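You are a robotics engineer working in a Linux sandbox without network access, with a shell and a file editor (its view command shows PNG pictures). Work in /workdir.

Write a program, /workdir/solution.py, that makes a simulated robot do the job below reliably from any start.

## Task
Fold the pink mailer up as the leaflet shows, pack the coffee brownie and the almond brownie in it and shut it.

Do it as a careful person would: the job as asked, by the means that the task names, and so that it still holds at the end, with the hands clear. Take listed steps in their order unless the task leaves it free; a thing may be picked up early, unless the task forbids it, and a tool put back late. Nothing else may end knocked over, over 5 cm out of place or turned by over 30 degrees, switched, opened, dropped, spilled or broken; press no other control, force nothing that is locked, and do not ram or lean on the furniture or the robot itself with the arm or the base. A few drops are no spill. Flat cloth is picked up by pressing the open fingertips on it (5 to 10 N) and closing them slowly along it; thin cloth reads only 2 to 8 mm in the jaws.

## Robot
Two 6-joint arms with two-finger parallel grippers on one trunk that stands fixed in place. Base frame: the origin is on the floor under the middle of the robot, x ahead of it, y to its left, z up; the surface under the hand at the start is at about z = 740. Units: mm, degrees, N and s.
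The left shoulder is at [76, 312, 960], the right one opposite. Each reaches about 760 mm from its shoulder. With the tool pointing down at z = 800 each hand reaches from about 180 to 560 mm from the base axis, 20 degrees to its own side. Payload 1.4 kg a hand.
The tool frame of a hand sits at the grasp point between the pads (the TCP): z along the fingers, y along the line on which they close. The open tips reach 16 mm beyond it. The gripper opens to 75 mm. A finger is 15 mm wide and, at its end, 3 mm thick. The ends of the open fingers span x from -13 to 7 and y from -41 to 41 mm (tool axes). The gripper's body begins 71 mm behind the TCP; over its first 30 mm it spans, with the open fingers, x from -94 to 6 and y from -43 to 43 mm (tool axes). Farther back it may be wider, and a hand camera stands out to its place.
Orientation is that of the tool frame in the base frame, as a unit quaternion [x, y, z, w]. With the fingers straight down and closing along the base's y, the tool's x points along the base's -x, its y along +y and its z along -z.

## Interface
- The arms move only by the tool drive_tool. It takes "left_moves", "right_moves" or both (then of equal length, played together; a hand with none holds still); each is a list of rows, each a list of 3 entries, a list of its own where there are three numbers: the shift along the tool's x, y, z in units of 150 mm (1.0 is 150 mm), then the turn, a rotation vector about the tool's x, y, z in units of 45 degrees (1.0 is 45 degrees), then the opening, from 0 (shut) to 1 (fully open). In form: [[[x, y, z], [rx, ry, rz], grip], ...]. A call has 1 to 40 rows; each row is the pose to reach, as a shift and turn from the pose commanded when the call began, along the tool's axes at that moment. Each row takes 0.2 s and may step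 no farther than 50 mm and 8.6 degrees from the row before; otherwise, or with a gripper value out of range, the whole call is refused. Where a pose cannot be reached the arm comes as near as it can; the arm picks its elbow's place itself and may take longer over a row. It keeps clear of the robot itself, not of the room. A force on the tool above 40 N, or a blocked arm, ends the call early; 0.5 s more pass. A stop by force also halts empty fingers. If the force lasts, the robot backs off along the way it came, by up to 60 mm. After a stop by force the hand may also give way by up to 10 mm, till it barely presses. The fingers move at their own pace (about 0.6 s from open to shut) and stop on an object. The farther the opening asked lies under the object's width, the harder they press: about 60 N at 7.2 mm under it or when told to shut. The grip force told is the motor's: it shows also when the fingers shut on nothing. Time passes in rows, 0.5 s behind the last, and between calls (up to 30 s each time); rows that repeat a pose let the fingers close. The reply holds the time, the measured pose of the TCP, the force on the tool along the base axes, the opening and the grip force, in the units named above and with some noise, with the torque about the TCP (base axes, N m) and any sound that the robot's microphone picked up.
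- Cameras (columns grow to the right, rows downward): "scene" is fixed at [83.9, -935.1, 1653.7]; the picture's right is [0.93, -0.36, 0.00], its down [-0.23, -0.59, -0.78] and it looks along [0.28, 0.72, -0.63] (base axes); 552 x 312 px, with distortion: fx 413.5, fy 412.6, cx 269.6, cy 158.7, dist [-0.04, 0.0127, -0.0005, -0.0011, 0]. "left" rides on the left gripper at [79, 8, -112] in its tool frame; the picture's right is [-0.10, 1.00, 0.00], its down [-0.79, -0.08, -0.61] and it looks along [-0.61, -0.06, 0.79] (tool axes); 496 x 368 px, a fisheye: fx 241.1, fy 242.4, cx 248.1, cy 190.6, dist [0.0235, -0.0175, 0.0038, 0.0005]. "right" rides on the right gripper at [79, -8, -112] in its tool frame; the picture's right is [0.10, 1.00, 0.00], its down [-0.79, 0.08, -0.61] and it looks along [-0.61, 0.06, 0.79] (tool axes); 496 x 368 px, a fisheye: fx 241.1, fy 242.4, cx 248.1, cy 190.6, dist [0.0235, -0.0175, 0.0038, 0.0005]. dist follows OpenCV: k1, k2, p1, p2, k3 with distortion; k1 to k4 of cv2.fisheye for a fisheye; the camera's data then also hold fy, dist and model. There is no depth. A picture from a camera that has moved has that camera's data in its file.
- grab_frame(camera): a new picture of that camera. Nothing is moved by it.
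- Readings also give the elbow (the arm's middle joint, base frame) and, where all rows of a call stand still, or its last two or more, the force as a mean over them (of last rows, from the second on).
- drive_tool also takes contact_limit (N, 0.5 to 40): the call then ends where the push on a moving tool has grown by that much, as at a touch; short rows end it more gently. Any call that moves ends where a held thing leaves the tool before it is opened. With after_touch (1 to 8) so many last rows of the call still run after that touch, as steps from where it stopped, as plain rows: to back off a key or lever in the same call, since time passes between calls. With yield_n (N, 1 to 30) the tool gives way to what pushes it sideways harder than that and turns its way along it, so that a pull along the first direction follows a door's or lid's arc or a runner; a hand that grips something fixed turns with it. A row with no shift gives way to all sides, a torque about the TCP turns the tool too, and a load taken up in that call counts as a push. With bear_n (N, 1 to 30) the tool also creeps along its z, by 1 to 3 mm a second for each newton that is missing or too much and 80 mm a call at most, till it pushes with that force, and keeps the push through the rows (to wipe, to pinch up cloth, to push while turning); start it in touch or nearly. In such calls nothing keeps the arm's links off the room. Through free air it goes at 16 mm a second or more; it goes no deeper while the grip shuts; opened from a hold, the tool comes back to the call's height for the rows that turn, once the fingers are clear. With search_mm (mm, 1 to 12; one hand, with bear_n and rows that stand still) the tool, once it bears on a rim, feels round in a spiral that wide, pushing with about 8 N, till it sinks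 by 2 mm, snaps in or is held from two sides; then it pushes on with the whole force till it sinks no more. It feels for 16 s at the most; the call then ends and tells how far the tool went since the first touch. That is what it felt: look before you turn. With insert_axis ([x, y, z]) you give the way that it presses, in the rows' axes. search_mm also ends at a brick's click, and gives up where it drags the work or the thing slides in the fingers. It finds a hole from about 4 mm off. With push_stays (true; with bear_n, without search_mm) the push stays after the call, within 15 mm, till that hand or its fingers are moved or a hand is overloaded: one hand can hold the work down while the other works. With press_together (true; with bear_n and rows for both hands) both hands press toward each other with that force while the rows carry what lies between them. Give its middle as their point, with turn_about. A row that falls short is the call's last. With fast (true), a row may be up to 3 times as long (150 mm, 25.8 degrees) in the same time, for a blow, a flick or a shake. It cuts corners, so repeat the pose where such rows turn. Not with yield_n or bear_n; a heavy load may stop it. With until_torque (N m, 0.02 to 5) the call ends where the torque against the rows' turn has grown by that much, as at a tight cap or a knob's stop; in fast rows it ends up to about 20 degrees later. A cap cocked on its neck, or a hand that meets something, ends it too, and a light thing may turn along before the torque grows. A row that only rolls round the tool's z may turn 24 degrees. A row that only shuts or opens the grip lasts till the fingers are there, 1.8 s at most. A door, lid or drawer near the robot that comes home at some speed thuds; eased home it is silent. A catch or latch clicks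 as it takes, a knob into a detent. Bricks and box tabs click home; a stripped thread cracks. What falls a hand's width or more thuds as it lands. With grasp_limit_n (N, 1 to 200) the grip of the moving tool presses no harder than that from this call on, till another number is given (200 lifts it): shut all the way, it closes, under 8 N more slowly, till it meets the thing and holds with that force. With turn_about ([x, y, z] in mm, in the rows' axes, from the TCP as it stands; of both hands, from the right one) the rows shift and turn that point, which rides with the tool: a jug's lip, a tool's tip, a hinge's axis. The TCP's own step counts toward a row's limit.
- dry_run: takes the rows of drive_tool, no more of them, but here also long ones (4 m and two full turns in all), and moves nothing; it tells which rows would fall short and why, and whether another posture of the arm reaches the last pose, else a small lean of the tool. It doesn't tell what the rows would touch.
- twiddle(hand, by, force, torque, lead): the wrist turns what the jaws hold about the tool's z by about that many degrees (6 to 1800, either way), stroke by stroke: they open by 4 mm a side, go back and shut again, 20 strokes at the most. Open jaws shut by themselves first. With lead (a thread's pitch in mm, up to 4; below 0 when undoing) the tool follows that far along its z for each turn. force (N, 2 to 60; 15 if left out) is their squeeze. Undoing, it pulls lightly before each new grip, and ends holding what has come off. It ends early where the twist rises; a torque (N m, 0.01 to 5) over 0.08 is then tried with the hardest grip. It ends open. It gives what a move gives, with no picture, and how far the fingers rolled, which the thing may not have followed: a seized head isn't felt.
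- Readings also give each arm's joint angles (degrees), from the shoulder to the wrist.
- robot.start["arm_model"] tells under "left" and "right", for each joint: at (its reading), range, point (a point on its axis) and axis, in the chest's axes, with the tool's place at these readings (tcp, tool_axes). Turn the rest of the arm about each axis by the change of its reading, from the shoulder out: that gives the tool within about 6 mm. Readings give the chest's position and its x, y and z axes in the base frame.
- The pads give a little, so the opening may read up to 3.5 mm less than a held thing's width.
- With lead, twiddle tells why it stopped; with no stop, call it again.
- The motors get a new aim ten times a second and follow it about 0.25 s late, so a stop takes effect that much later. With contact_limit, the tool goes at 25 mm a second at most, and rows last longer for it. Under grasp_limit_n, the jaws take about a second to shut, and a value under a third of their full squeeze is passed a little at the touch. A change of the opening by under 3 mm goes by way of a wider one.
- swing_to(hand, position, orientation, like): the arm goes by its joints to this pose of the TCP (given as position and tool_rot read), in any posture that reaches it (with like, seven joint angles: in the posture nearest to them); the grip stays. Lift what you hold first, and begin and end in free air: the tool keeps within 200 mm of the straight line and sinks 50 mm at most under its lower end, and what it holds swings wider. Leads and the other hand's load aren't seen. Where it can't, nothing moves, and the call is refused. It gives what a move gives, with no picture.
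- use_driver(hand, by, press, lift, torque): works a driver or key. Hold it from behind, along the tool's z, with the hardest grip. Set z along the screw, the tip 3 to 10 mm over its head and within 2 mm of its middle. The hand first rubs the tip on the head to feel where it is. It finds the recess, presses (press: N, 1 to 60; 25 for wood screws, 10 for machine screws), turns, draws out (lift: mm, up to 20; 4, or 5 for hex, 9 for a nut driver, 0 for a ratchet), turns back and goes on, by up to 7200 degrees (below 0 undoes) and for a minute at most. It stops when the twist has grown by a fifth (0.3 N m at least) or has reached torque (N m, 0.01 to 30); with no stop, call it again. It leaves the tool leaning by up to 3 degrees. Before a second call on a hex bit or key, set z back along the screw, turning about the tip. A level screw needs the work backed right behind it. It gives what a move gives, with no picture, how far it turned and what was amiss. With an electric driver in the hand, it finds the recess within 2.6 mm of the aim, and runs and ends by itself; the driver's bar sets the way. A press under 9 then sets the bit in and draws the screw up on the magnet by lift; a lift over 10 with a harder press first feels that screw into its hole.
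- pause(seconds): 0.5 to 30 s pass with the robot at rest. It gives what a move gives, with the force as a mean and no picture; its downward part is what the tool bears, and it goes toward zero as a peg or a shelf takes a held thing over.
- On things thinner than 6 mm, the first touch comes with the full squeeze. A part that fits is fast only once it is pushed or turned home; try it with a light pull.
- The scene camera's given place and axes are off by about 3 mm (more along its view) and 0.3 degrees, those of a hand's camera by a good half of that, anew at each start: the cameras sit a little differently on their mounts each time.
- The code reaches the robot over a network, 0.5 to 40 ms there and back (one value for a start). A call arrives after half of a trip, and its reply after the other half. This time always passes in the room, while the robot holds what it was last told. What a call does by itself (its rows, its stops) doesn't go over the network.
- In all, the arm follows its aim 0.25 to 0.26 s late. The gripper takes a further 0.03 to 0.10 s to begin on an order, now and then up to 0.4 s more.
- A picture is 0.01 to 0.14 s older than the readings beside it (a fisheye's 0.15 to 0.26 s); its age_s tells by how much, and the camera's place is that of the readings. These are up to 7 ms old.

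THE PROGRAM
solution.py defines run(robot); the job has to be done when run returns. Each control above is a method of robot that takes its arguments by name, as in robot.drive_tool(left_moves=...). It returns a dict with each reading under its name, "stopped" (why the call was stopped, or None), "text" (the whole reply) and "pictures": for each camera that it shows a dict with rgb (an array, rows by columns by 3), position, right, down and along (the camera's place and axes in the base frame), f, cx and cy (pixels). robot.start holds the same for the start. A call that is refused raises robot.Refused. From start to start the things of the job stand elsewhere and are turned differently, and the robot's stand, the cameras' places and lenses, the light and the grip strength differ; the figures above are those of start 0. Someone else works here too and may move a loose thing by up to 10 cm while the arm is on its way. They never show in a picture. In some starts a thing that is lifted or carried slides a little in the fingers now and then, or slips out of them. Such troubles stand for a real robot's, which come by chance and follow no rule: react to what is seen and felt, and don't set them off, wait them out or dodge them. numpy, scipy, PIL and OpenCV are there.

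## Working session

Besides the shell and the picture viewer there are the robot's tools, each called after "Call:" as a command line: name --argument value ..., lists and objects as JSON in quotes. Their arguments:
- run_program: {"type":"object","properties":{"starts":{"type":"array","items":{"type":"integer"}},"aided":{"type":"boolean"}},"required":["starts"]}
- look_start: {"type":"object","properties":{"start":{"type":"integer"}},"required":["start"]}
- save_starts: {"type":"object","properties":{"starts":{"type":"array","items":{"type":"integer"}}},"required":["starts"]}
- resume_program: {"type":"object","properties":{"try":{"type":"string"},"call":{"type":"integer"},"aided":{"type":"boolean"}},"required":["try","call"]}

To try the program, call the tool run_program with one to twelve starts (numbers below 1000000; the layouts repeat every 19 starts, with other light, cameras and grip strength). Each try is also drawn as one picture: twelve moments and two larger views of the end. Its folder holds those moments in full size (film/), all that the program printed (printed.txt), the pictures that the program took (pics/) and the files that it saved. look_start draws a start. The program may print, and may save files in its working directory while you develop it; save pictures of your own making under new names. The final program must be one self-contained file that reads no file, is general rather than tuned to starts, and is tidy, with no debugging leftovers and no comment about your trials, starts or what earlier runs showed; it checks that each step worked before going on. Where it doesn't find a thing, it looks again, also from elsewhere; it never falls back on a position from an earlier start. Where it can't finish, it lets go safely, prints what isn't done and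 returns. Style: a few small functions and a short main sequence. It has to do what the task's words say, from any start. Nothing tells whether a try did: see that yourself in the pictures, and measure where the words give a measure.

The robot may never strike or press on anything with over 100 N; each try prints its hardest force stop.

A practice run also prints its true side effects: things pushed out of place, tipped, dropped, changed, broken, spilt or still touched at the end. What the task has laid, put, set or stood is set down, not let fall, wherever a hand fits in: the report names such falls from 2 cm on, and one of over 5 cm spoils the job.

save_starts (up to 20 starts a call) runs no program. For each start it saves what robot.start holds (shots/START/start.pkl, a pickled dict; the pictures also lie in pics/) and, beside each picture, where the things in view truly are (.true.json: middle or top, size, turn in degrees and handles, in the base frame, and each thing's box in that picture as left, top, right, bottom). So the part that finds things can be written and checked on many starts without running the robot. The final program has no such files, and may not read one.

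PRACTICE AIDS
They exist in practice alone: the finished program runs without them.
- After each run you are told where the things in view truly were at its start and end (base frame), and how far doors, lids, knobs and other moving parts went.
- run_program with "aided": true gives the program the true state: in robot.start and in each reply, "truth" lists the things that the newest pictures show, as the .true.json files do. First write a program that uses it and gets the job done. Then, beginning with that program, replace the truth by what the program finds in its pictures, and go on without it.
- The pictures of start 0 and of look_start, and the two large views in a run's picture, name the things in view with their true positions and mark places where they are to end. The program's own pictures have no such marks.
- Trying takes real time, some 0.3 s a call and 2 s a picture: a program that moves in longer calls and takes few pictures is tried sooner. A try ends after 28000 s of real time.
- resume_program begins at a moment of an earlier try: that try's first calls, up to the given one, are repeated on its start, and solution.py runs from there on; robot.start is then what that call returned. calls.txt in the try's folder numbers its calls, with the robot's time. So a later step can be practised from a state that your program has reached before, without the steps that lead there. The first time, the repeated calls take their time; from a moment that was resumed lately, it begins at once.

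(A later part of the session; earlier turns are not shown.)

```bash
cd /workdir/dev; ls; wc -l p*.py; cat p6_moves.py p6z_look.py
```

```text
a_55.py
a_balls.py
a_err.py
a_fric.py
a_grip.py
a_ident.py
a_outl.py
a_views.py
all.py
all_s.py
balls.py
bot0.py
cam.py
chain.py
draw.py
dry.py
e1.py
e10.py
e11.py
e12.py
e13.py
e14.py
e15.py
e16.py
e17.py
e18.py
e19.py
e2.py
e20.py
e21.py
e22.py
e23.py
e24.py
e25.py
e26.py
e27.py
e3.py
e4.py
e5.py
e6.py
e7.py
e8.py
e9.py
e_ident.py
e_views.py
ed1.py
ed10.py
ed11.py
ed12.py
ed13.py
ed14.py
ed15.py
ed16.py
ed17.py
ed18.py
ed2.py
ed3.py
ed4.py
ed5.py
ed6.py
ed7.py
ed8.py
ed9.py
f.sh
final.py
fits.py
g.sh
geo.py
harness.py
kin.py
last.sh
loc.py
log.sh
mk.py
mkset.py
mont.py
old_p6.txt
old_p7.txt
old_seat.txt
outl0.py
p1_math.py
p2_arm.py
p3_cam.py
p4_model.py
p5_see.py
p6_moves.py
p6z_look.py
p7_fold.py
p8_pack.py
p9_lid.py
p9z_main.py
pics.py
rect0.py
sec.sh
sim.py
spheres.py
steps.py
sub.py
t1.py
t10.py
t11.py
t12.py
t13.py
t14.py
t15.py
t16.py
t17.py
t18.py
t19.py
t2.py
t20.py
t21.py
t22.py
t23.py
t24.py
t25.py
t26.py
t27.py
t28.py
t29.py
t3.py
t30.py
t31.py
t32.py
t33.py
t34.py
t35.py
t36.py
t37.py
t4.py
t5.py
t6.py
t7.py
t8.py
t9.py
t_arm.py
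util.py
  100 p1_math.py
  322 p2_arm.py
   48 p3_cam.py
   81 p4_model.py
  184 p5_see.py
   69 p6_moves.py
  164 p6z_look.py
  280 p7_fold.py
  138 p8_pack.py
  147 p9_lid.py
  161 p9z_main.py
   13 pics.py
 1707 total
# ---------------------------------------------------------------- moves

PAD, CORNER, TOE, SLOPE, CHISEL, HEEL = np.array([(-2.0, 0, 16), (4, 0, 16), (-8, 0, 16), (-41, 0, -26), (4, 20, 16), (6, 0, -71)])
ENDS = {"front": -1, "back": 1}


def leaning(p, lean, towards=0, roll=0):
    """A fingertip's pose: the hand leans towards a heading, and so does its camera unless the hand is rolled."""
    return pose(p, turn(Z * towards) @ turn(Y * lean) @ turn(Z * roll) @ np.diag([1.0, -1, -1]))


def hold(hands, arm, p, lean, towards, gap=45, force=17, level=1.5):
    """Presses the card down under both fingertips; the push stays."""
    down = leaning((*p, level), lean, towards)
    above = pose(-down[:3, 2] * 40 + Z * 70) @ down
    hands.place(hands.path(arm, CORNER).jaws(gap).swing(above).to(pose(Z * 25) @ down).to(pose(Z * 8) @ down, pace=9))
    hands.play(hands.path(arm, CORNER).to(down, pace=1.5).to(push=-Z * force).wait(1))


def onward(hands, arm):
    """A path for the same point of the tool as the last one."""
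    return hands.path(arm, arm.point * [1, arm.side, 1])


def lift_off(hands, arm, up=90):
    return onward(hands, arm).to(push=[0, 0, 0]).by(Z * up)


def withdraw(hands, first=None):
    """Lets go, and draws the hands that are low back along their fingers and up. One may go first, and opens wide if it grips."""
    for arm in sorted(hands.both, key=lambda arm: arm is not first):
        path = Path(arm).jaws(arm.gap + (60 if arm is first and arm.gap > 5 else 14), 3).to(push=[0, 0, 0])
        if arm.place[2, 3] < TABLE + 215:
            with suppress(Bumped):
                hands.play(path.by(-path.T[:3, 2] * 60, pace=15).by(Z * 50))


class Span:
    """A pinch that lifts a flat flap: one fingertip stands in its crease, the other takes its edge, and the hand rolls."""

    def __init__(self, hands, arm, crease, inward, camera, width, lean=0):
        self.hands, self.arm, self.inward, self.width = hands, arm, inward, width
        self.start = spot((*crease, 0), lean * np.array([cos(camera), sin(camera)]), camera)
        self.x = 4 if lean else -2

    def path(self, gap):
        return self.hands.path(self.arm, [self.x, np.sign(self.start[:3, 1] @ self.inward) * gap / 2, 16])

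    def at(self, roll, inside, up):
        return pose(self.start[:3, 3] + self.inward * inside + Z * up, turn(np.cross(Z, self.inward) * roll) @ self.start[:3, :3])

    def lift(self, top):
        hands, width, inside = self.hands, self.width, (72 - self.width) / 2 - 1.5
        hands.place(self.path(72).jaws(72).swing(self.at(-2, inside, 76)).to(self.at(-2, inside, 6)))
        hands.play(self.path(72).to(self.at(-2, inside, 1), pace=1.2).to(push=-Z * 9).wait(1))
        hands.play(self.path(72).jaws(width + 1, 3).to(push=-Z * 18).jaws(width - 6, 4), grasp_limit_n=20)
        report(hands, 'squeezed')
        hands.play(self.path(width).to(self.at(top, -1.5, 1), push=-Z * 11 / sin(top), pace=6).wait(1))
        report(hands, f'roll {top}', self.arm.name)

    def drop(self, roll, gap=72):
        hands = self.hands
        hands.play(self.path(self.width).to(self.at(roll, -1.5, 1), pace=6).wait(1))
        hands.play(self.path(gap).jaws(gap, 3))
        path = self.path(gap).to(push=[0, 0, 0])
        hands.play(path.by(-path.T[:3, 2] * 45, pace=12).by(Z * 40))
        report(hands, 'opened', self.arm.name)


# ---------------------------------------------------------------- looking and sliding

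SURVEY = leaning([150, -15, 215], 33)
SHUT_JAWS = np.array([(4, 0, 21), (4, 42, -60), (4, -42, -60)])
GRIPPER = np.array([(x, y * half, z) for x, half, z in ((0, 12, 20), (10, 48, -70), (-98, 48, -55), (0, 45, -230), (-98, 45, -230)) for y in (-1, 1)])
VIEWS = [SURVEY, spot([60, 0, 150]), spot([150, 20, 110], (27, 0), -25), leaning([190, 30, 110], 50, 0, -90),
         spot([40, -50, 110], (0, -31)), spot([-30, 60, 100], (17, -11), -105), spot([90, 100, 110], (6, -6), 10),
         leaning([150, 0, 130], 35, 0, 170), spot([120, -30, 100], (-11, 6), -63)]


def over_mailer(hands, low=(340, -50), high=(435, 50)):
    """A frame at the mailer, square to the robot and within easy reach."""
    return pose([*np.clip(hands.box[:2, 3], low, high), 0]) @ ROBOT


def park(hands, *arms):
    hands.play(*[Path(arm).swing(leaning([340, 360, 220], 15)).jaws(0, 2) for arm in arms])


def stand_aside(hands, *arms):
    hands.play(*[Path(arm).swing(spot([510, -10, 240], camera=160)).jaws(0, 2) for arm in arms])


def see_table(hands):
    """Finds the flat blank, the leaflet and the brownies."""
    stand_aside(hands, *hands.both)
    for arm in (None, None, *hands.both):
        if arm:
            park(hands, arm)
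        camera = hands.look(arm)
        box = find_blank(camera)
        if box is not None:
            hands.box = fit_mailer([camera], box, hands.angles)[0]
            hands.far = find_leaflet(camera, hands.box)
            hands.brownies = {name: find_brownie(camera, name, [450, 0], 620, hands.far) for name in ("almond", "coffee")}
            return
    raise NotDone("the mailer was not found")


def calibrate(hands):
    """Learns the errors of both arms' readings from how their cameras see the flat blank."""
    see_table(hands)
    for _ in range(3):
        box = hands.box
        for arm in hands.both:
            arm.sights, arm.error = [], arm.error * 0
            frame = over_mailer(hands, (340, -30 - 40 * arm.side), (400, 30 - 40 * arm.side))
            for view in [view for view in VIEWS if Path(arm, frame).room(view) > 2]:
                hands.play(Path(arm, frame).swing(view).wait(1))
                camera = hands.look(arm)
                fit = fit_blank(camera, inv(camera.pose) @ box)
                if fit:
                    arm.calibrate(box @ inv(fit[0]), fit[1])
            hands.play(Path(arm, frame).swing(SURVEY))
            stand_aside(hands, arm)
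        see_table(hands)
        moved = apart(box, hands.box)
        if np.linalg.norm(moved * [1, 1, 0, 0, 0, 3]) < 5 and min(len(arm.sights) for arm in hands.both) >= 3:
            return
    raise NotDone("the hands' cameras did not get a steady view of the blank")


def survey(hands, arms):
    """Pictures of the mailer from these arms, with the hands blanked out."""
    with suppress(Bumped):
        hands.play(*[Path(arm, over_mailer(hands)).swing(SURVEY).jaws(0, 3) for arm in arms])
    cameras = [hands.look(arm) for arm in arms]
    for arm, camera in zip(arms, cameras):
        for points in [apply(arm.place, SHUT_JAWS)] + [apply(other.place, GRIPPER) for other in hands.both if other not in arms]:
            cv2.fillConvexPoly(camera.card, cv2.convexHull(np.int32(camera.project(points))), 0)
    return cameras


def locate(hands, expected=None):
    """Looks at the mailer from both sides and measures its pose and its angles, above all those that should have changed."""
    angles, unsure = {**hands.angles, **(expected or {})}, [name for name, angle in (expected or {}).items() if angle > 0]
    for least in (0.93, 0.9, 0.85):
        frame, cameras = over_mailer(hands), survey(hands, hands.both)
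        found = [fit_mailer(cameras, hands.box, angles, unsure, hands.locked)]
        if found[0][2] < least:
            bent = [name for name in LARGE if angles[name] > 10]
            found += [fit_mailer(cameras, hands.box @ pose([u, v, 0], turn(Z * yaw)), angles, bent, hands.locked)
                      for u, v in ((0, 0), (70, 0), (-35, 60), (-35, -60)) for yaw in (-40, 0, 40)]
        hands.box, hands.angles, fit, _ = max(found, key=lambda result: result[3])
        if fit > least and np.linalg.norm(apart(frame, over_mailer(hands))[:2]) < 60:
            return
        angles, unsure = hands.angles, [name for name in LARGE if fit < least]
    raise NotDone("the mailer was lost from sight")


def glance(hands, arm):
    """Measures the mailer's pose anew with one hand's camera, and by the side wall that is in the other hand's jaws."""
    box, _, fit, _ = fit_mailer(survey(hands, [arm]), hands.box, hands.angles, locked=hands.locked)
    box = box if fit > 0.9 else hands.box
    held = apply(inv(box) @ hands.other(arm).place, TIP)
    hands.box = box @ pose(X * (held[0] + 95.3 * arm.side))


def reaching(arm, p):
    """A fingertip on a point of the base frame: the hand leans outward, away from the trunk, and far off towards its shoulder."""
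    home = (arm.base[:2, 3] - p[:2])[::-1] * [-arm.side, 1]
    far = np.interp(np.linalg.norm(home), (420, 710), (0, 1))
    lean = unit(home) * 52 * far + [18 * (1 - far), np.clip((300 - p[0]) / 4, 0, 20)]
    return spot(apply(inv(ROBOT), p) * [arm.side, 1, 1], lean, 0)


def slide(hands, trails, force=5):
    """Presses a fingertip on the first point of each arm's trail and draws what is under it along, pulling harder while it lags."""
    def ends(step):
        return [step(Path(arm), reaching(arm, trail[0])) for arm, trail in trails.items()]

    hands.place(*ends(lambda path, T: path.jaws(0).swing(pose([20, 0, 90]) @ T).to(pose(Z * 25) @ T).to(pose(Z * 8) @ T, pace=9)), within=3)
    hands.play(*ends(lambda path, T: path.to(T, pace=1.5).to(push=-Z * force).wait(1)))
    count, more = len(next(iter(trails.values()))), dict.fromkeys(trails, 0)
    for first in range(1, count + 20, 4):
        paths = [Path(arm) for arm in trails]
        for path in paths:
            for i in np.unique(np.minimum(range(first, first + 4), count - 1)):
                before, T = (reaching(path.arm, p) for p in trails[path.arm][i - 1:i + 1])
                step = (T - before)[:3, 3]
                path.to(T, push=more[path.arm] + force * (0.5 * step / (np.linalg.norm(step) + 0.2) - Z))
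        hands.play(*[path.wait(1) for path in paths])
        for path in paths:
            more[path.arm] += 0.8 * (path.arm.felt() - path.arm.push) @ path.frame[:3, :3] * [1, 1, 0]
        report(hands, f'slid {first}/{count}')
        if first + 4 >= count and max(np.linalg.norm((path.T - path.local(path.arm.place))[:2, 3]) for path in paths) < 3:
            break
    paths = [Path(arm) for arm in trails]
    hands.play(*[path.to(path.local(path.arm.place), push=-Z * force).to(push=[0, 0, 0]).by([20, 0, 90]) for path in paths])


def far_end(hands, box):
    """The least x of the leaning leaflet's foot that leaves room for the mailer at this pose."""
    return (np.vstack(shape(box, hands.angles)) - Z * TABLE).dot([1, 0, -0.5]).max()


def at_station(hands, slack):
    off = apart(hands.box, lying(hands.station[0], 0, hands.station[1]))
    return (abs(off[[0, 1, 5]]) < slack * np.array([10, 20, 4.5])).all()


def bring(hands):
    """Slides and turns the mailer to its station straight ahead, stroke by stroke and clear of the leaflet."""
    x, yaw = hands.station
    for slack in [1.4] + [1] * 8:
        if at_station(hands, slack):
            return
        miss = wrap(yaw - heading(hands.box[:, 0]))
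        stroke = miss / np.ceil(abs(miss) / 62 + 1e-6)
        goal = lying(x if stroke == miss else max(x, hands.box[0, 3] - 20), 0, heading(hands.box[:, 0]) + stroke)
        count = int((np.linalg.norm(apart(hands.box, goal)[:2]) + 2 * abs(stroke)) / 9) + 3
        poses = [between(hands.box, goal, share) for share in np.linspace(0, 1, count)]
        limit = max(hands.far - 8, far_end(hands, hands.box))
        poses = [pose(-X * max(0, far_end(hands, T) - limit)) @ T for T in poses]
        across = hands.box[:3, :3].T @ turn(Z * -stroke / 2) @ Y * (128 if hands.angles["back"] > 30 else 112)
        try:
            slide(hands, {arm: [apply(T, Z * CARD - across * arm.side) for T in poses] for arm in hands.both})
            hands.box = poses[-1]
        except Bumped:
            withdraw(hands)
        locate(hands)
    raise NotDone("the mailer could not be slid into place")
```

```bash
cd /workdir/dev; cat p7_fold.py p8_pack.py
```

```text
# ---------------------------------------------------------------- folding

def spring(angle, rest, stiffness):
    """The torque that a crease takes at this angle when it last came to rest at that one."""
    return stiffness * np.clip(angle - rest, 0, 0.44 * angle + 6)


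def table(x, *rows):
    """Interpolates rows of numbers by their first column."""
    first, *others = np.transpose(rows)
    return [np.interp(x, first, column) for column in others]


def loosen_side(hands, arm):
    span = Span(hands, arm, (INNER, -14), -X, -90, 62, 15)
    span.lift(45)
    span.drop(22)


def loosen_back(hands, arm):
    span = Span(hands, arm, (118, 63), -Y, 0, 58)
    span.lift(58)
    span.drop(22, 64)


def loosen_front(hands, arm):
    span = Span(hands, arm, (60, -END), Y, 0, 60, 22)
    span.lift(41)
    span.drop(22)


def push_back(hands, arm, top, holder):
    """Sweeps the back wall up to this angle from the side."""
    def at(angle):
        r, u, lean = table(angle, (4, 80, 100, 60), (8, 75, 90, 62), (20, 68, 86, 70), (32, 60, 82, 75), (60, 50, 78, 76),
                           (100, 52, 74, 72), (120, 54, 72, 60), (140, 54, 70, 52))
        return leaning([u, END + r * cos(angle), r * sin(angle)], lean, -5, -90)

    def add(path, angle, rest, more=0):
        force = more + (spring(angle, rest, 4.4) + 30 * cos(angle) * (angle > rest)) / 55
        path.to(at(angle), push=(Z * cos(angle) - Y * sin(angle)) * force, pace=8)

    rest = hands.angles["back"]
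    first = max(4, rest - 16)
    entry = pose(X * 90) @ at(first)
    hands.place(hands.path(arm, CORNER).jaws(0).swing(pose([20, 0, 70]) @ entry).to(entry, pace=15))
    hold(hands, hands.other(arm), *holder)
    path = hands.path(arm, CORNER).to(at(first), pace=12)
    for angle in np.linspace(first, top, 12):
        add(path, angle, rest + 5)
    add(path, top, rest + 5, 5 * (top > 120))
    hands.play(path.wait(3))
    report(hands, 'back top', 'scene')
    path, rest = hands.path(arm, CORNER), 0.56 * top - 3
    for angle in np.linspace(top, rest - 18, 7):
        add(path, angle, rest)
    hands.play(path.to(push=[0, 0, 0]).by(X * 110, pace=15).by([20, 0, 70]))
    hands.play(lift_off(hands, hands.other(arm), 60))
    report(hands, 'back free', 'scene')


def start_back(hands, arm):
    push_back(hands, arm, 88, ((15, -28), 25, -5, 52))


def finish_back(hands, arm):
    push_back(hands, arm, 140, ((52, -98), 45, -12, 42, 15))


def at_front(angle):
    """The pose of the near fingertip on the outside of the front wall."""
    r, tilt, lean = table(angle, (0, 59, 22, 12), (16, 54, 25, 12), (30, 52, 27, 12), (50, 50, 26, 17), (70, 48, 18, 22),
                          (90, 48, 10, 27), (115, 49, 8, 32), (140, 50, 8, 32))
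    return spot([68, -END - r * cos(angle), r * sin(angle)], (lean, -tilt), 0)


def push_front(hands, arm):
    """Gets the near finger's pad under the front wall's edge and sweeps the wall up."""
    def add(path, angle, rest, more=0):
        path.to(at_front(angle), push=(Z * cos(angle) + Y * sin(angle)) * (more + spring(angle, rest, 4.4) / 55), pace=8)

    tip, first = CHISEL, max(4, hands.angles["front"] - 22)
    entry = pose(-Y * 16) @ at_front(first)
    hands.place(hands.path(arm, tip).jaws(40).swing(pose([0, 30, 100]) @ entry).to(pose(Z * 40) @ entry).to(pose(Z * 16) @ entry, pace=12), within=3)
    hands.place(hands.path(arm, tip).to(entry, pace=4))
    hold(hands, hands.other(arm), (12, 28), 40, 0, 24)
    path = hands.path(arm, tip)
    for angle in np.linspace(first, 140, 12):
        add(path, angle, hands.angles["front"], *table(angle, (4, 0), (16, 1.3), (45, 1.8), (70, 0.6), (90, 0)))
    add(path, 140, hands.angles["front"], 5)
    hands.play(path.wait(3))
    report(hands, 'front top', 'scene')
    path, short = hands.path(arm, tip), np.linalg.norm(arm.lag) > 22
    for angle in np.linspace(140, 66, 6):
        add(path, angle, 76)
    hands.play(path.by(Z * 40, pace=15).by([60, 0, 50]))
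    hands.play(lift_off(hands, hands.other(arm), 80))
    report(hands, 'front free', 'scene')
    if short:
        raise Bumped("the front wall did not go all the way")


def fold_ear(hands, arm, wall):
    """Bends the ear of the front or back wall well past square."""
    end, ear, upright = ENDS[wall], (wall + " ear", 1), hands.angles[wall] > 86
    reach, high, rest = (37, 38, 75) if upright else (44, 20, 0)
    keys = ([(0, -35, 42), (60, -5, 42), (160, 0, 42)] if wall == "front" else
            [(30, -10, 54), (90, -42, 52), (160, -68, 46)] if upright else [(30, -3, 42), (90, -40, 42), (160, -68, 42)])

    def add(path, angle, rest):
        panel = folded(ear, {wall: hands.angles[wall], ear: angle})
        yaw, lean = table(angle, *keys)
        return path.to(leaning(np.maximum(apply(panel, [EAR + reach, end * (END + high), -5]), [0, -200, 8]), lean, yaw, -90),
                       push=panel[:3, 2] * spring(angle, rest, 1.44) / (reach + 2), pace=10)

    sweep = np.linspace(0.7 * rest - 32, 160, 10)
    first = add(hands.path(arm), sweep[0], rest).T
    hands.place(hands.path(arm).jaws(0).swing(pose([70, 0, 60]) @ first).to(pose([45, 0, 10]) @ first), within=3)
    path = hands.path(arm).to(first, pace=12)
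    for angle in sweep:
        add(path, angle, rest)
    hands.play(path.wait(2))
    report(hands, wall + ' ear top', 'scene')
    if np.linalg.norm(arm.lag) > 25:
        raise Bumped("the fingertip missed the ear")
    path = hands.path(arm)
    for angle in range(140, 59, -20):
        add(path, angle, 82)
    hands.play(path.by([60, 0, 30], pace=20))
    report(hands, wall + ' ear free', 'scene')


def fold_ears(hands, arm):
    hold(hands, hands.other(arm), (140, -12), 15, 0, 55)
    fold_ear(hands, arm, "back")
    fold_ear(hands, arm, "front")
    hands.play(lift_off(hands, hands.other(arm), 90))


def sideways(p, lean, pitch=20):
    """A pose with the jaws closing across a side wall, pitched away from the lid."""
    return pose(p, turn(Y * lean) @ turn(X * pitch) @ leaning(p, 0, -90)[:3, :3])


def square_walls(hands, arm):
    """Stands the front and back walls upright by bearing on their ears; the other hand keeps them so."""
    def path(wall):
        return hands.path(arms[wall], SLOPE + Y * (31 if wall == "back" else 10))

    def at(wall, share):
        ear, first = (wall + " ear", 1), hands.angles[wall]
        panel = folded(ear, {wall: first + share * (94 - first), ear: np.clip(hands.angles[ear[0], arms[wall].side], 70, 98)})
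        return leaning(apply(panel, [EAR + 30, ENDS[wall] * 121.4, 0]), 42, 0, 180)

    holder = hands.other(arm)
    arms = {"front": arm, "back": holder}
    hands.place(*[path(wall).jaws(62 * (wall == "back")).swing(pose([50, -20, 60]) @ at(wall, 0)).to(pose(Z * 20) @ at(wall, 0), pace=15)
                  for wall in arms], within=2.5)
    hands.play(*[path(wall).to(at(wall, 0), pace=4).to(push=-Z * 6).wait(1) for wall in arms])
    report(hands, 'landed', 'scene')
    paths = {"front": path("front"), "back": path("back").wait(3)}
    for wall in arms:
        for share in np.linspace(0, 1, 8)[1:]:
            paths[wall].to(at(wall, share), push=[0, -1.5 * ENDS[wall], -6 - 5 * share], pace=7)
    hands.play(*[path.wait(2) for path in paths.values()])
    report(hands, 'squared', 'scene')
    hands.play(hands.path(holder, SLOPE).to(push=-Z * 20).wait(2))
    hands.play(lift_off(hands, arm, 30).by([70, 0, 20]), hands.path(holder, SLOPE).wait(4).jaws(48, 3))
    report(hands, 'pressed', 'scene')


def lean_lid(hands, arm):
    """Tips the lid back as far as it stays by itself, so that a rising side clears the wing."""
    def at(angle):
        return leaning(apply(folded("lid", {"back": 90, "lid": angle}), [55, LID - 25, 2]), 50, -60, -90)

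    path = hands.path(arm).jaws(0).swing(pose([110, -30, -20]) @ at(16)).to(at(16))
    hands.play(path.to(at(0), pace=10).to(at(-17), push=Y * 0.8, pace=7).wait(2))
    report(hands, 'lid leant', 'scene')
    hands.play(hands.path(arm).to(at(4), push=[0, 0, 0], pace=12).by([130, -20, 0]))


ROLL = ((7, 18, 24, 0, 62, 20, 0.4, -0.8), (20, 27, 24, 0, 68, 22, 0.7, -1), (35, 43, 27, 14, 75, 27, 0.9, -0.6),
        (48, 55, 31, 56, 76, 32, 0.9, 0), (66, 76, 30, 56, 72, 37, 1.6, 0.4), (76, 90, 30, 50, 58, 46, 2, 1),
        (84, 104, 30, 45, 44, 50, 2.4, 1.6), (89, 120, 30, 39, 31, 50, 2.6, 2.4), (90, 136, 32, 32, 22, 49, 2.6, 2.5),
        (90, 152, 36, 24, 14, 48, 2.4, 2.5), (90, 168, 40, 17, 6, 48, 2, 2.5))


def roll_side(hands, arm):
    """Scoops a side up by its inner wall and pinches it over the ears. False if it caught on the way up.

    The other hand holds lightly at first, so that the ears can ride up on the outer wall.
    """
    def add(path, outer, bend, reach, gap, lean, pitch, inward, down):
        angles = {("outer", 1): outer, ("rim", 1): bend / 2, ("inner", 1): bend / 2}
        touch = apply(folded(("inner", 1), angles), [INNER + reach, 24, -2])
        return path.jaws(gap).to(sideways(touch, lean, pitch) @ pose(-Y * gap / 2), push=[-inward, 0, -down], pace=16)

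    def follow(path, keys):
        return reduce(lambda path, key: add(path, *key), keys, path)

    hands.place(hands.path(arm, PAD).jaws(0).swing(sideways([270, 24, 80], 60)).to(sideways([255, 24, 30], 60)), within=3)
    hands.place(hands.path(arm, PAD).to(sideways([245, 24, 6], 60), pace=6))
    path, holder = follow(hands.path(arm, PAD).to(sideways([216, 24, 6], 60), pace=10), ROLL[:5]), onward(hands, hands.other(arm))
    firm = holder.push
    holder.to(push=-Z * 9).wait(len(path.rows) - len(holder.rows) - 2).to(push=firm)
    hands.play(add(path, *ROLL[5]).wait(1), holder, grasp_limit_n=35)
    report(hands, 'half rolled', 'scene')
    if (arm.felt() @ path.frame[:3, :3])[0] < -7:
        hands.play(follow(hands.path(arm, PAD), ROLL[4::-1]).to(push=[0, 0, 0]).by(X * 70, pace=15).by(Z * 60))
        report(hands, 'backed off', 'scene')
        return False
    hands.play(follow(hands.path(arm, PAD), ROLL[6:]).wait(1))
    report(hands, 'rolled', 'scene')
    return True


def on_rim(lean=0):
    """The pose of the gripper's heel on the rim of a side that stands between its jaws."""
    return sideways([95.5, -42, 66], lean, 48)


def press_rim(hands, arm, gap, force, lean=0):
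    """The jaws hold a side together while the gripper's body bears on its rim."""
    path = hands.path(arm, HEEL).to(on_rim(lean), push=-Z * min(force, 14), pace=8)
    hands.play(path.jaws(gap, 2).to(push=-Z * force).wait(3))
    report(hands, f'rim {gap} {force} {lean}', 'scene')


def take_side(hands, arm, force):
    """Holds the box by a side that is home."""
    above = pose(Z * 70) @ on_rim()
    hands.place(hands.path(arm, HEEL).jaws(36).swing(pose([10, 0, 40]) @ above).to(above), within=2.5)
    hands.play(hands.path(arm, HEEL).by(-Z * 64, pace=10).by(-Z * 6, pace=3).jaws(12, 3), grasp_limit_n=35)
    press_rim(hands, arm, 8, force)


def lock_side(hands, arm, holder):
    """Presses a rolled side home, with the jaws firm and light by turns, till its tabs are heard to click."""
    with suppress(Bumped):
        hands.play(hands.path(arm, HEEL).jaws(16).to(on_rim(), push=-Z * 10, pace=8).wait(3))
    with suppress(Bumped):
        press_rim(hands, arm, 7, 14)
    if "click" not in hands.heard and (arm.lag[2] < -22 or arm.lag[2] > -1 and arm.gap < 8.5):
        raise Bumped("the side is not between the jaws")
    if holder:
        with suppress(Bumped):
            press_rim(hands, arm, 10.2, 25, -2)
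        hands.play(hands.path(holder, SLOPE).to(push=[0, 0, 0], rows=10).by(Z * 14, pace=3).by([50, 0, 50]))
    for lean, force in ((-3, 27), (-6, 28), (-3, 29), (-6, 30), (0, 28), (-4, 29.5), (-9, 30)) * 3:
        with suppress(Bumped):
            press_rim(hands, arm, 7, 14, lean)
            if "click" in hands.heard:
                return
            press_rim(hands, arm, 10.2, force, lean)
    raise Bumped("the side's tabs did not click")


def let_go(hands, *arms):
    hands.play(*[hands.path(arm, HEEL).jaws(34, 3).to(push=[0, 0, 0]).by([0, -20, 90], pace=20) for arm in arms])
    report(hands, 'free', 'scene')


def carry_back(hands):
    """Takes a box that has strayed by a side that is home, and moves it to its station."""
    for slack in (1.6, 1.6, 2):
        if at_station(hands, slack):
            return
        arm = max((arm for arm in hands.both if ("outer", arm.side) in hands.locked), key=lambda arm: hands.path(arm, HEEL).room(on_rim()))
        try:
            take_side(hands, arm, 3)
            hands.box = lying(hands.station[0], 0, hands.station[1])
            hands.play(hands.path(arm, HEEL).to(on_rim(), pace=5).wait(2))
            report(hands, 'carried', 'scene')
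            let_go(hands, arm)
        except Bumped:
            withdraw(hands)
        locate(hands)


# ---------------------------------------------------------------- the brownies

LEAN = 12


def viewing(arm, p):
    """A pose from which the hand's camera looks down on a point of the table."""
    target = apply(inv(ROBOT), [p[0], p[1], TABLE]) * [arm.side, 1, 1]
    out = target - [300, 60, 0]
    eye = target + unit(out) * (np.clip(np.linalg.norm(out) - 110, 170, 320) - np.linalg.norm(out)) + Z * 340
    R = turn(np.cross(Z, unit(out)) * 13) @ facing(target - eye, -out)
    return pose(eye - R @ [80, 0, -134], R)


def look_at(hands, place):
    arm = hands.nearest(place)
    if hands.other(arm).place[1, 3] * arm.side < 280:
        park(hands, hands.other(arm))
    with suppress(Bumped):
        hands.play(Path(arm).swing(viewing(arm, place)).jaws(0, 3))
    return hands.look(arm)


def find(hands, name):
    """Looks for a brownie where it was last seen, then all over the table."""
    last, side = hands.brownies[name], -1 if name == "almond" else 1
    places = [] if last is None else [last[:2, 3]]
    for place in places + [(x, y * side) for y in (350, 20, -350) for x in (480, 300, 620)]:
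        hands.brownies[name] = find_brownie(look_at(hands, place), name, place, 260, hands.far)
        if hands.brownies[name] is not None:
            return hands.brownies[name]
    raise NotDone(f"the {name} brownie was not found")


def grasps(arm, brownie, leans):
    """The best way to take a brownie across its width with one of these leans: its frame and the lean. None if out of reach."""
    def mark(frame, lean):
        path = Path(arm, frame, PAD)
        tools = [path.frame @ T @ path.tool for T in (leaning([0, 0, 9], lean), above(lean))]
        trunk = min(max(x - 210, z - 905) for T in tools for x, _, z in apply(T, [(80, 0, -118), (-80, 0, -85), (-44, 0, -170)]))
        return min(*map(arm.room, tools), trunk, 12) - abs(lean) / 8

    best = max(((brownie @ pose(R=turn(Z * flip)), lean) for flip in (0, 180) for lean in leans), key=lambda way: mark(*way))
    return best if mark(*best) > -abs(best[1]) / 8 else None


def above(lean):
    return leaning([0, 0, 34], lean) @ pose(-Z * 55)


def pick(hands, arm, name, leans):
    """Takes a brownie, after a last look from close above, and lifts it a little. Gives the hand's lean, or None."""
    for _ in range(3):
        brownie = hands.brownies[name]
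        way = grasps(arm, brownie, leans)
        if way is None:
            return None
        hands.place(Path(arm, way[0], PAD).jaws(75).swing(above(way[1])).wait(1), within=3)
        found = find_brownie(hands.look(arm), name, brownie[:, 3], 130, hands.far)
        if found is None:
            return None
        hands.brownies[name] = found
        if np.linalg.norm(apart(brownie, found)[:2]) < 15 and abs(found[:, 0] @ brownie[:, 0]) > cos(12):
            break
    else:
        return None
    frame, lean = found @ pose(R=turn(Z * 180 * (found[:, 0] @ way[0][:, 0] < 0))), way[1]
    hands.place(Path(arm, frame, PAD).to(leaning([0, 0, 30], lean), pace=15), within=2.5)
    hands.play(Path(arm, frame, PAD).to(leaning([0, 0, 9], lean), pace=5).wait(1).jaws(0, 9), grasp_limit_n=20)
    report(hands, 'gripped')
    hands.play(Path(arm, frame, PAD).by(Z * 16, pace=8, push=Z * 1.2).wait(1))
    report(hands, 'lifted', 'scene')
    if 34 < arm.gap < 46:
        return lean
    withdraw(hands)
    return None


def set_down(hands, arm, frame, down):
    hands.play(Path(arm, frame, PAD).to(down, push=-Z * 2, pace=4).wait(2))
    report(hands, 'down', 'scene')
    hands.play(Path(arm, frame, PAD).jaws(46, 4).to(push=[0, 0, 0]).to(down @ pose(-Z * 25), pace=8).to(down @ pose(-Z * 95), pace=18))


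def rake(hands, arm, name):
    """Hooks a fingertip behind a brownie that is too far off to be taken, and draws it towards the shoulder."""
    brownie = hands.brownies[name]
    away = unit((brownie - arm.base)[:3, 3] * [1, 1, 0])
    behind = brownie[:3, 3] + away * (16 + 1 / (abs(away @ brownie[:3, :2]) / [52, 20]).max()) + Z * 7
    slide(hands, {arm: behind - np.arange(0, 140, 9)[:, None] * away}, 3)
    hands.brownies[name] = pose(-away * 120) @ brownie


def clear_away(hands, name, leans=(0, 15, -15, 30, -30, 45)):
    """Sees to it that a brownie lies out of the way of the folding, and within easy reach."""
    for _ in range(6):
        brownie = find(hands, name)
        arm = hands.nearest(brownie[:, 3] - hands.box[:, 3])
        clear = max(400, 25 - (apply(hands.box, OUTLINE)[:, 1] * arm.side).min())
        if (apply(brownie, np.pad(WRAPPER, ((0, 0), (0, 1))))[:, 1] * -arm.side).min() > clear and grasps(arm, brownie, [LEAN]):
            return
        others = [T[:2, 3] for key, T in hands.brownies.items() if key != name and T is not None]
        goal = next(p for p in (np.array([x, -arm.side * (clear + 45)]) for x in (385, 520, 250)) if all(np.linalg.norm(p - q) > 120 for q in others))
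        try:
            if grasps(arm, brownie, leans) is None:
                rake(hands, arm, name)
            elif (lean := pick(hands, arm, name, leans)) is not None:
                down = leaning([abs(goal[1]), goal[0], 8], lean, -90)
                hands.place(Path(arm, ROBOT, PAD).swing(pose(Z * 17) @ down), within=4)
                set_down(hands, arm, ROBOT, down)
                hands.brownies[name] = lying(*goal, 0)
        except Bumped:
            withdraw(hands)
    raise NotDone(f"the {name} brownie could not be moved out of the way")


def pack(hands, name, v, tilt):
    """Lays a brownie lengthwise in the box, so far behind its middle; the hand tilts away from the wall."""
    down = hinge([0, v, 14], X * -tilt) @ leaning([0, v, 14], LEAN)
    for _ in range(5):
        brownie = find(hands, name)
        arm = hands.nearest(brownie[:, 3] - hands.box[:, 3])
        try:
            if grasps(arm, brownie, [LEAN]) is None:
                clear_away(hands, name)
            elif pick(hands, arm, name, [LEAN]) is not None:
                hands.play(hands.path(arm, PAD).swing(pose([230, -20 - v, 14]) @ down).to(pose([175, -20 - v, 80]) @ down, pace=22))
                hands.place(hands.path(arm, PAD).to(pose([17, -9, 80]) @ down, pace=25), within=2.5)
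                hands.play(hands.path(arm, PAD).to(pose([5, -8, 22]) @ down, pace=12).to(pose([2, -4, 8]) @ down, pace=5))
                set_down(hands, arm, hands.box, down)
        except Bumped:
            withdraw(hands)
        locate(hands)
        if shows_packed(look_at(hands, hands.box[:2, 3]), hands.box, name):
            return
    raise NotDone(f"the {name} brownie is not in the box")
```

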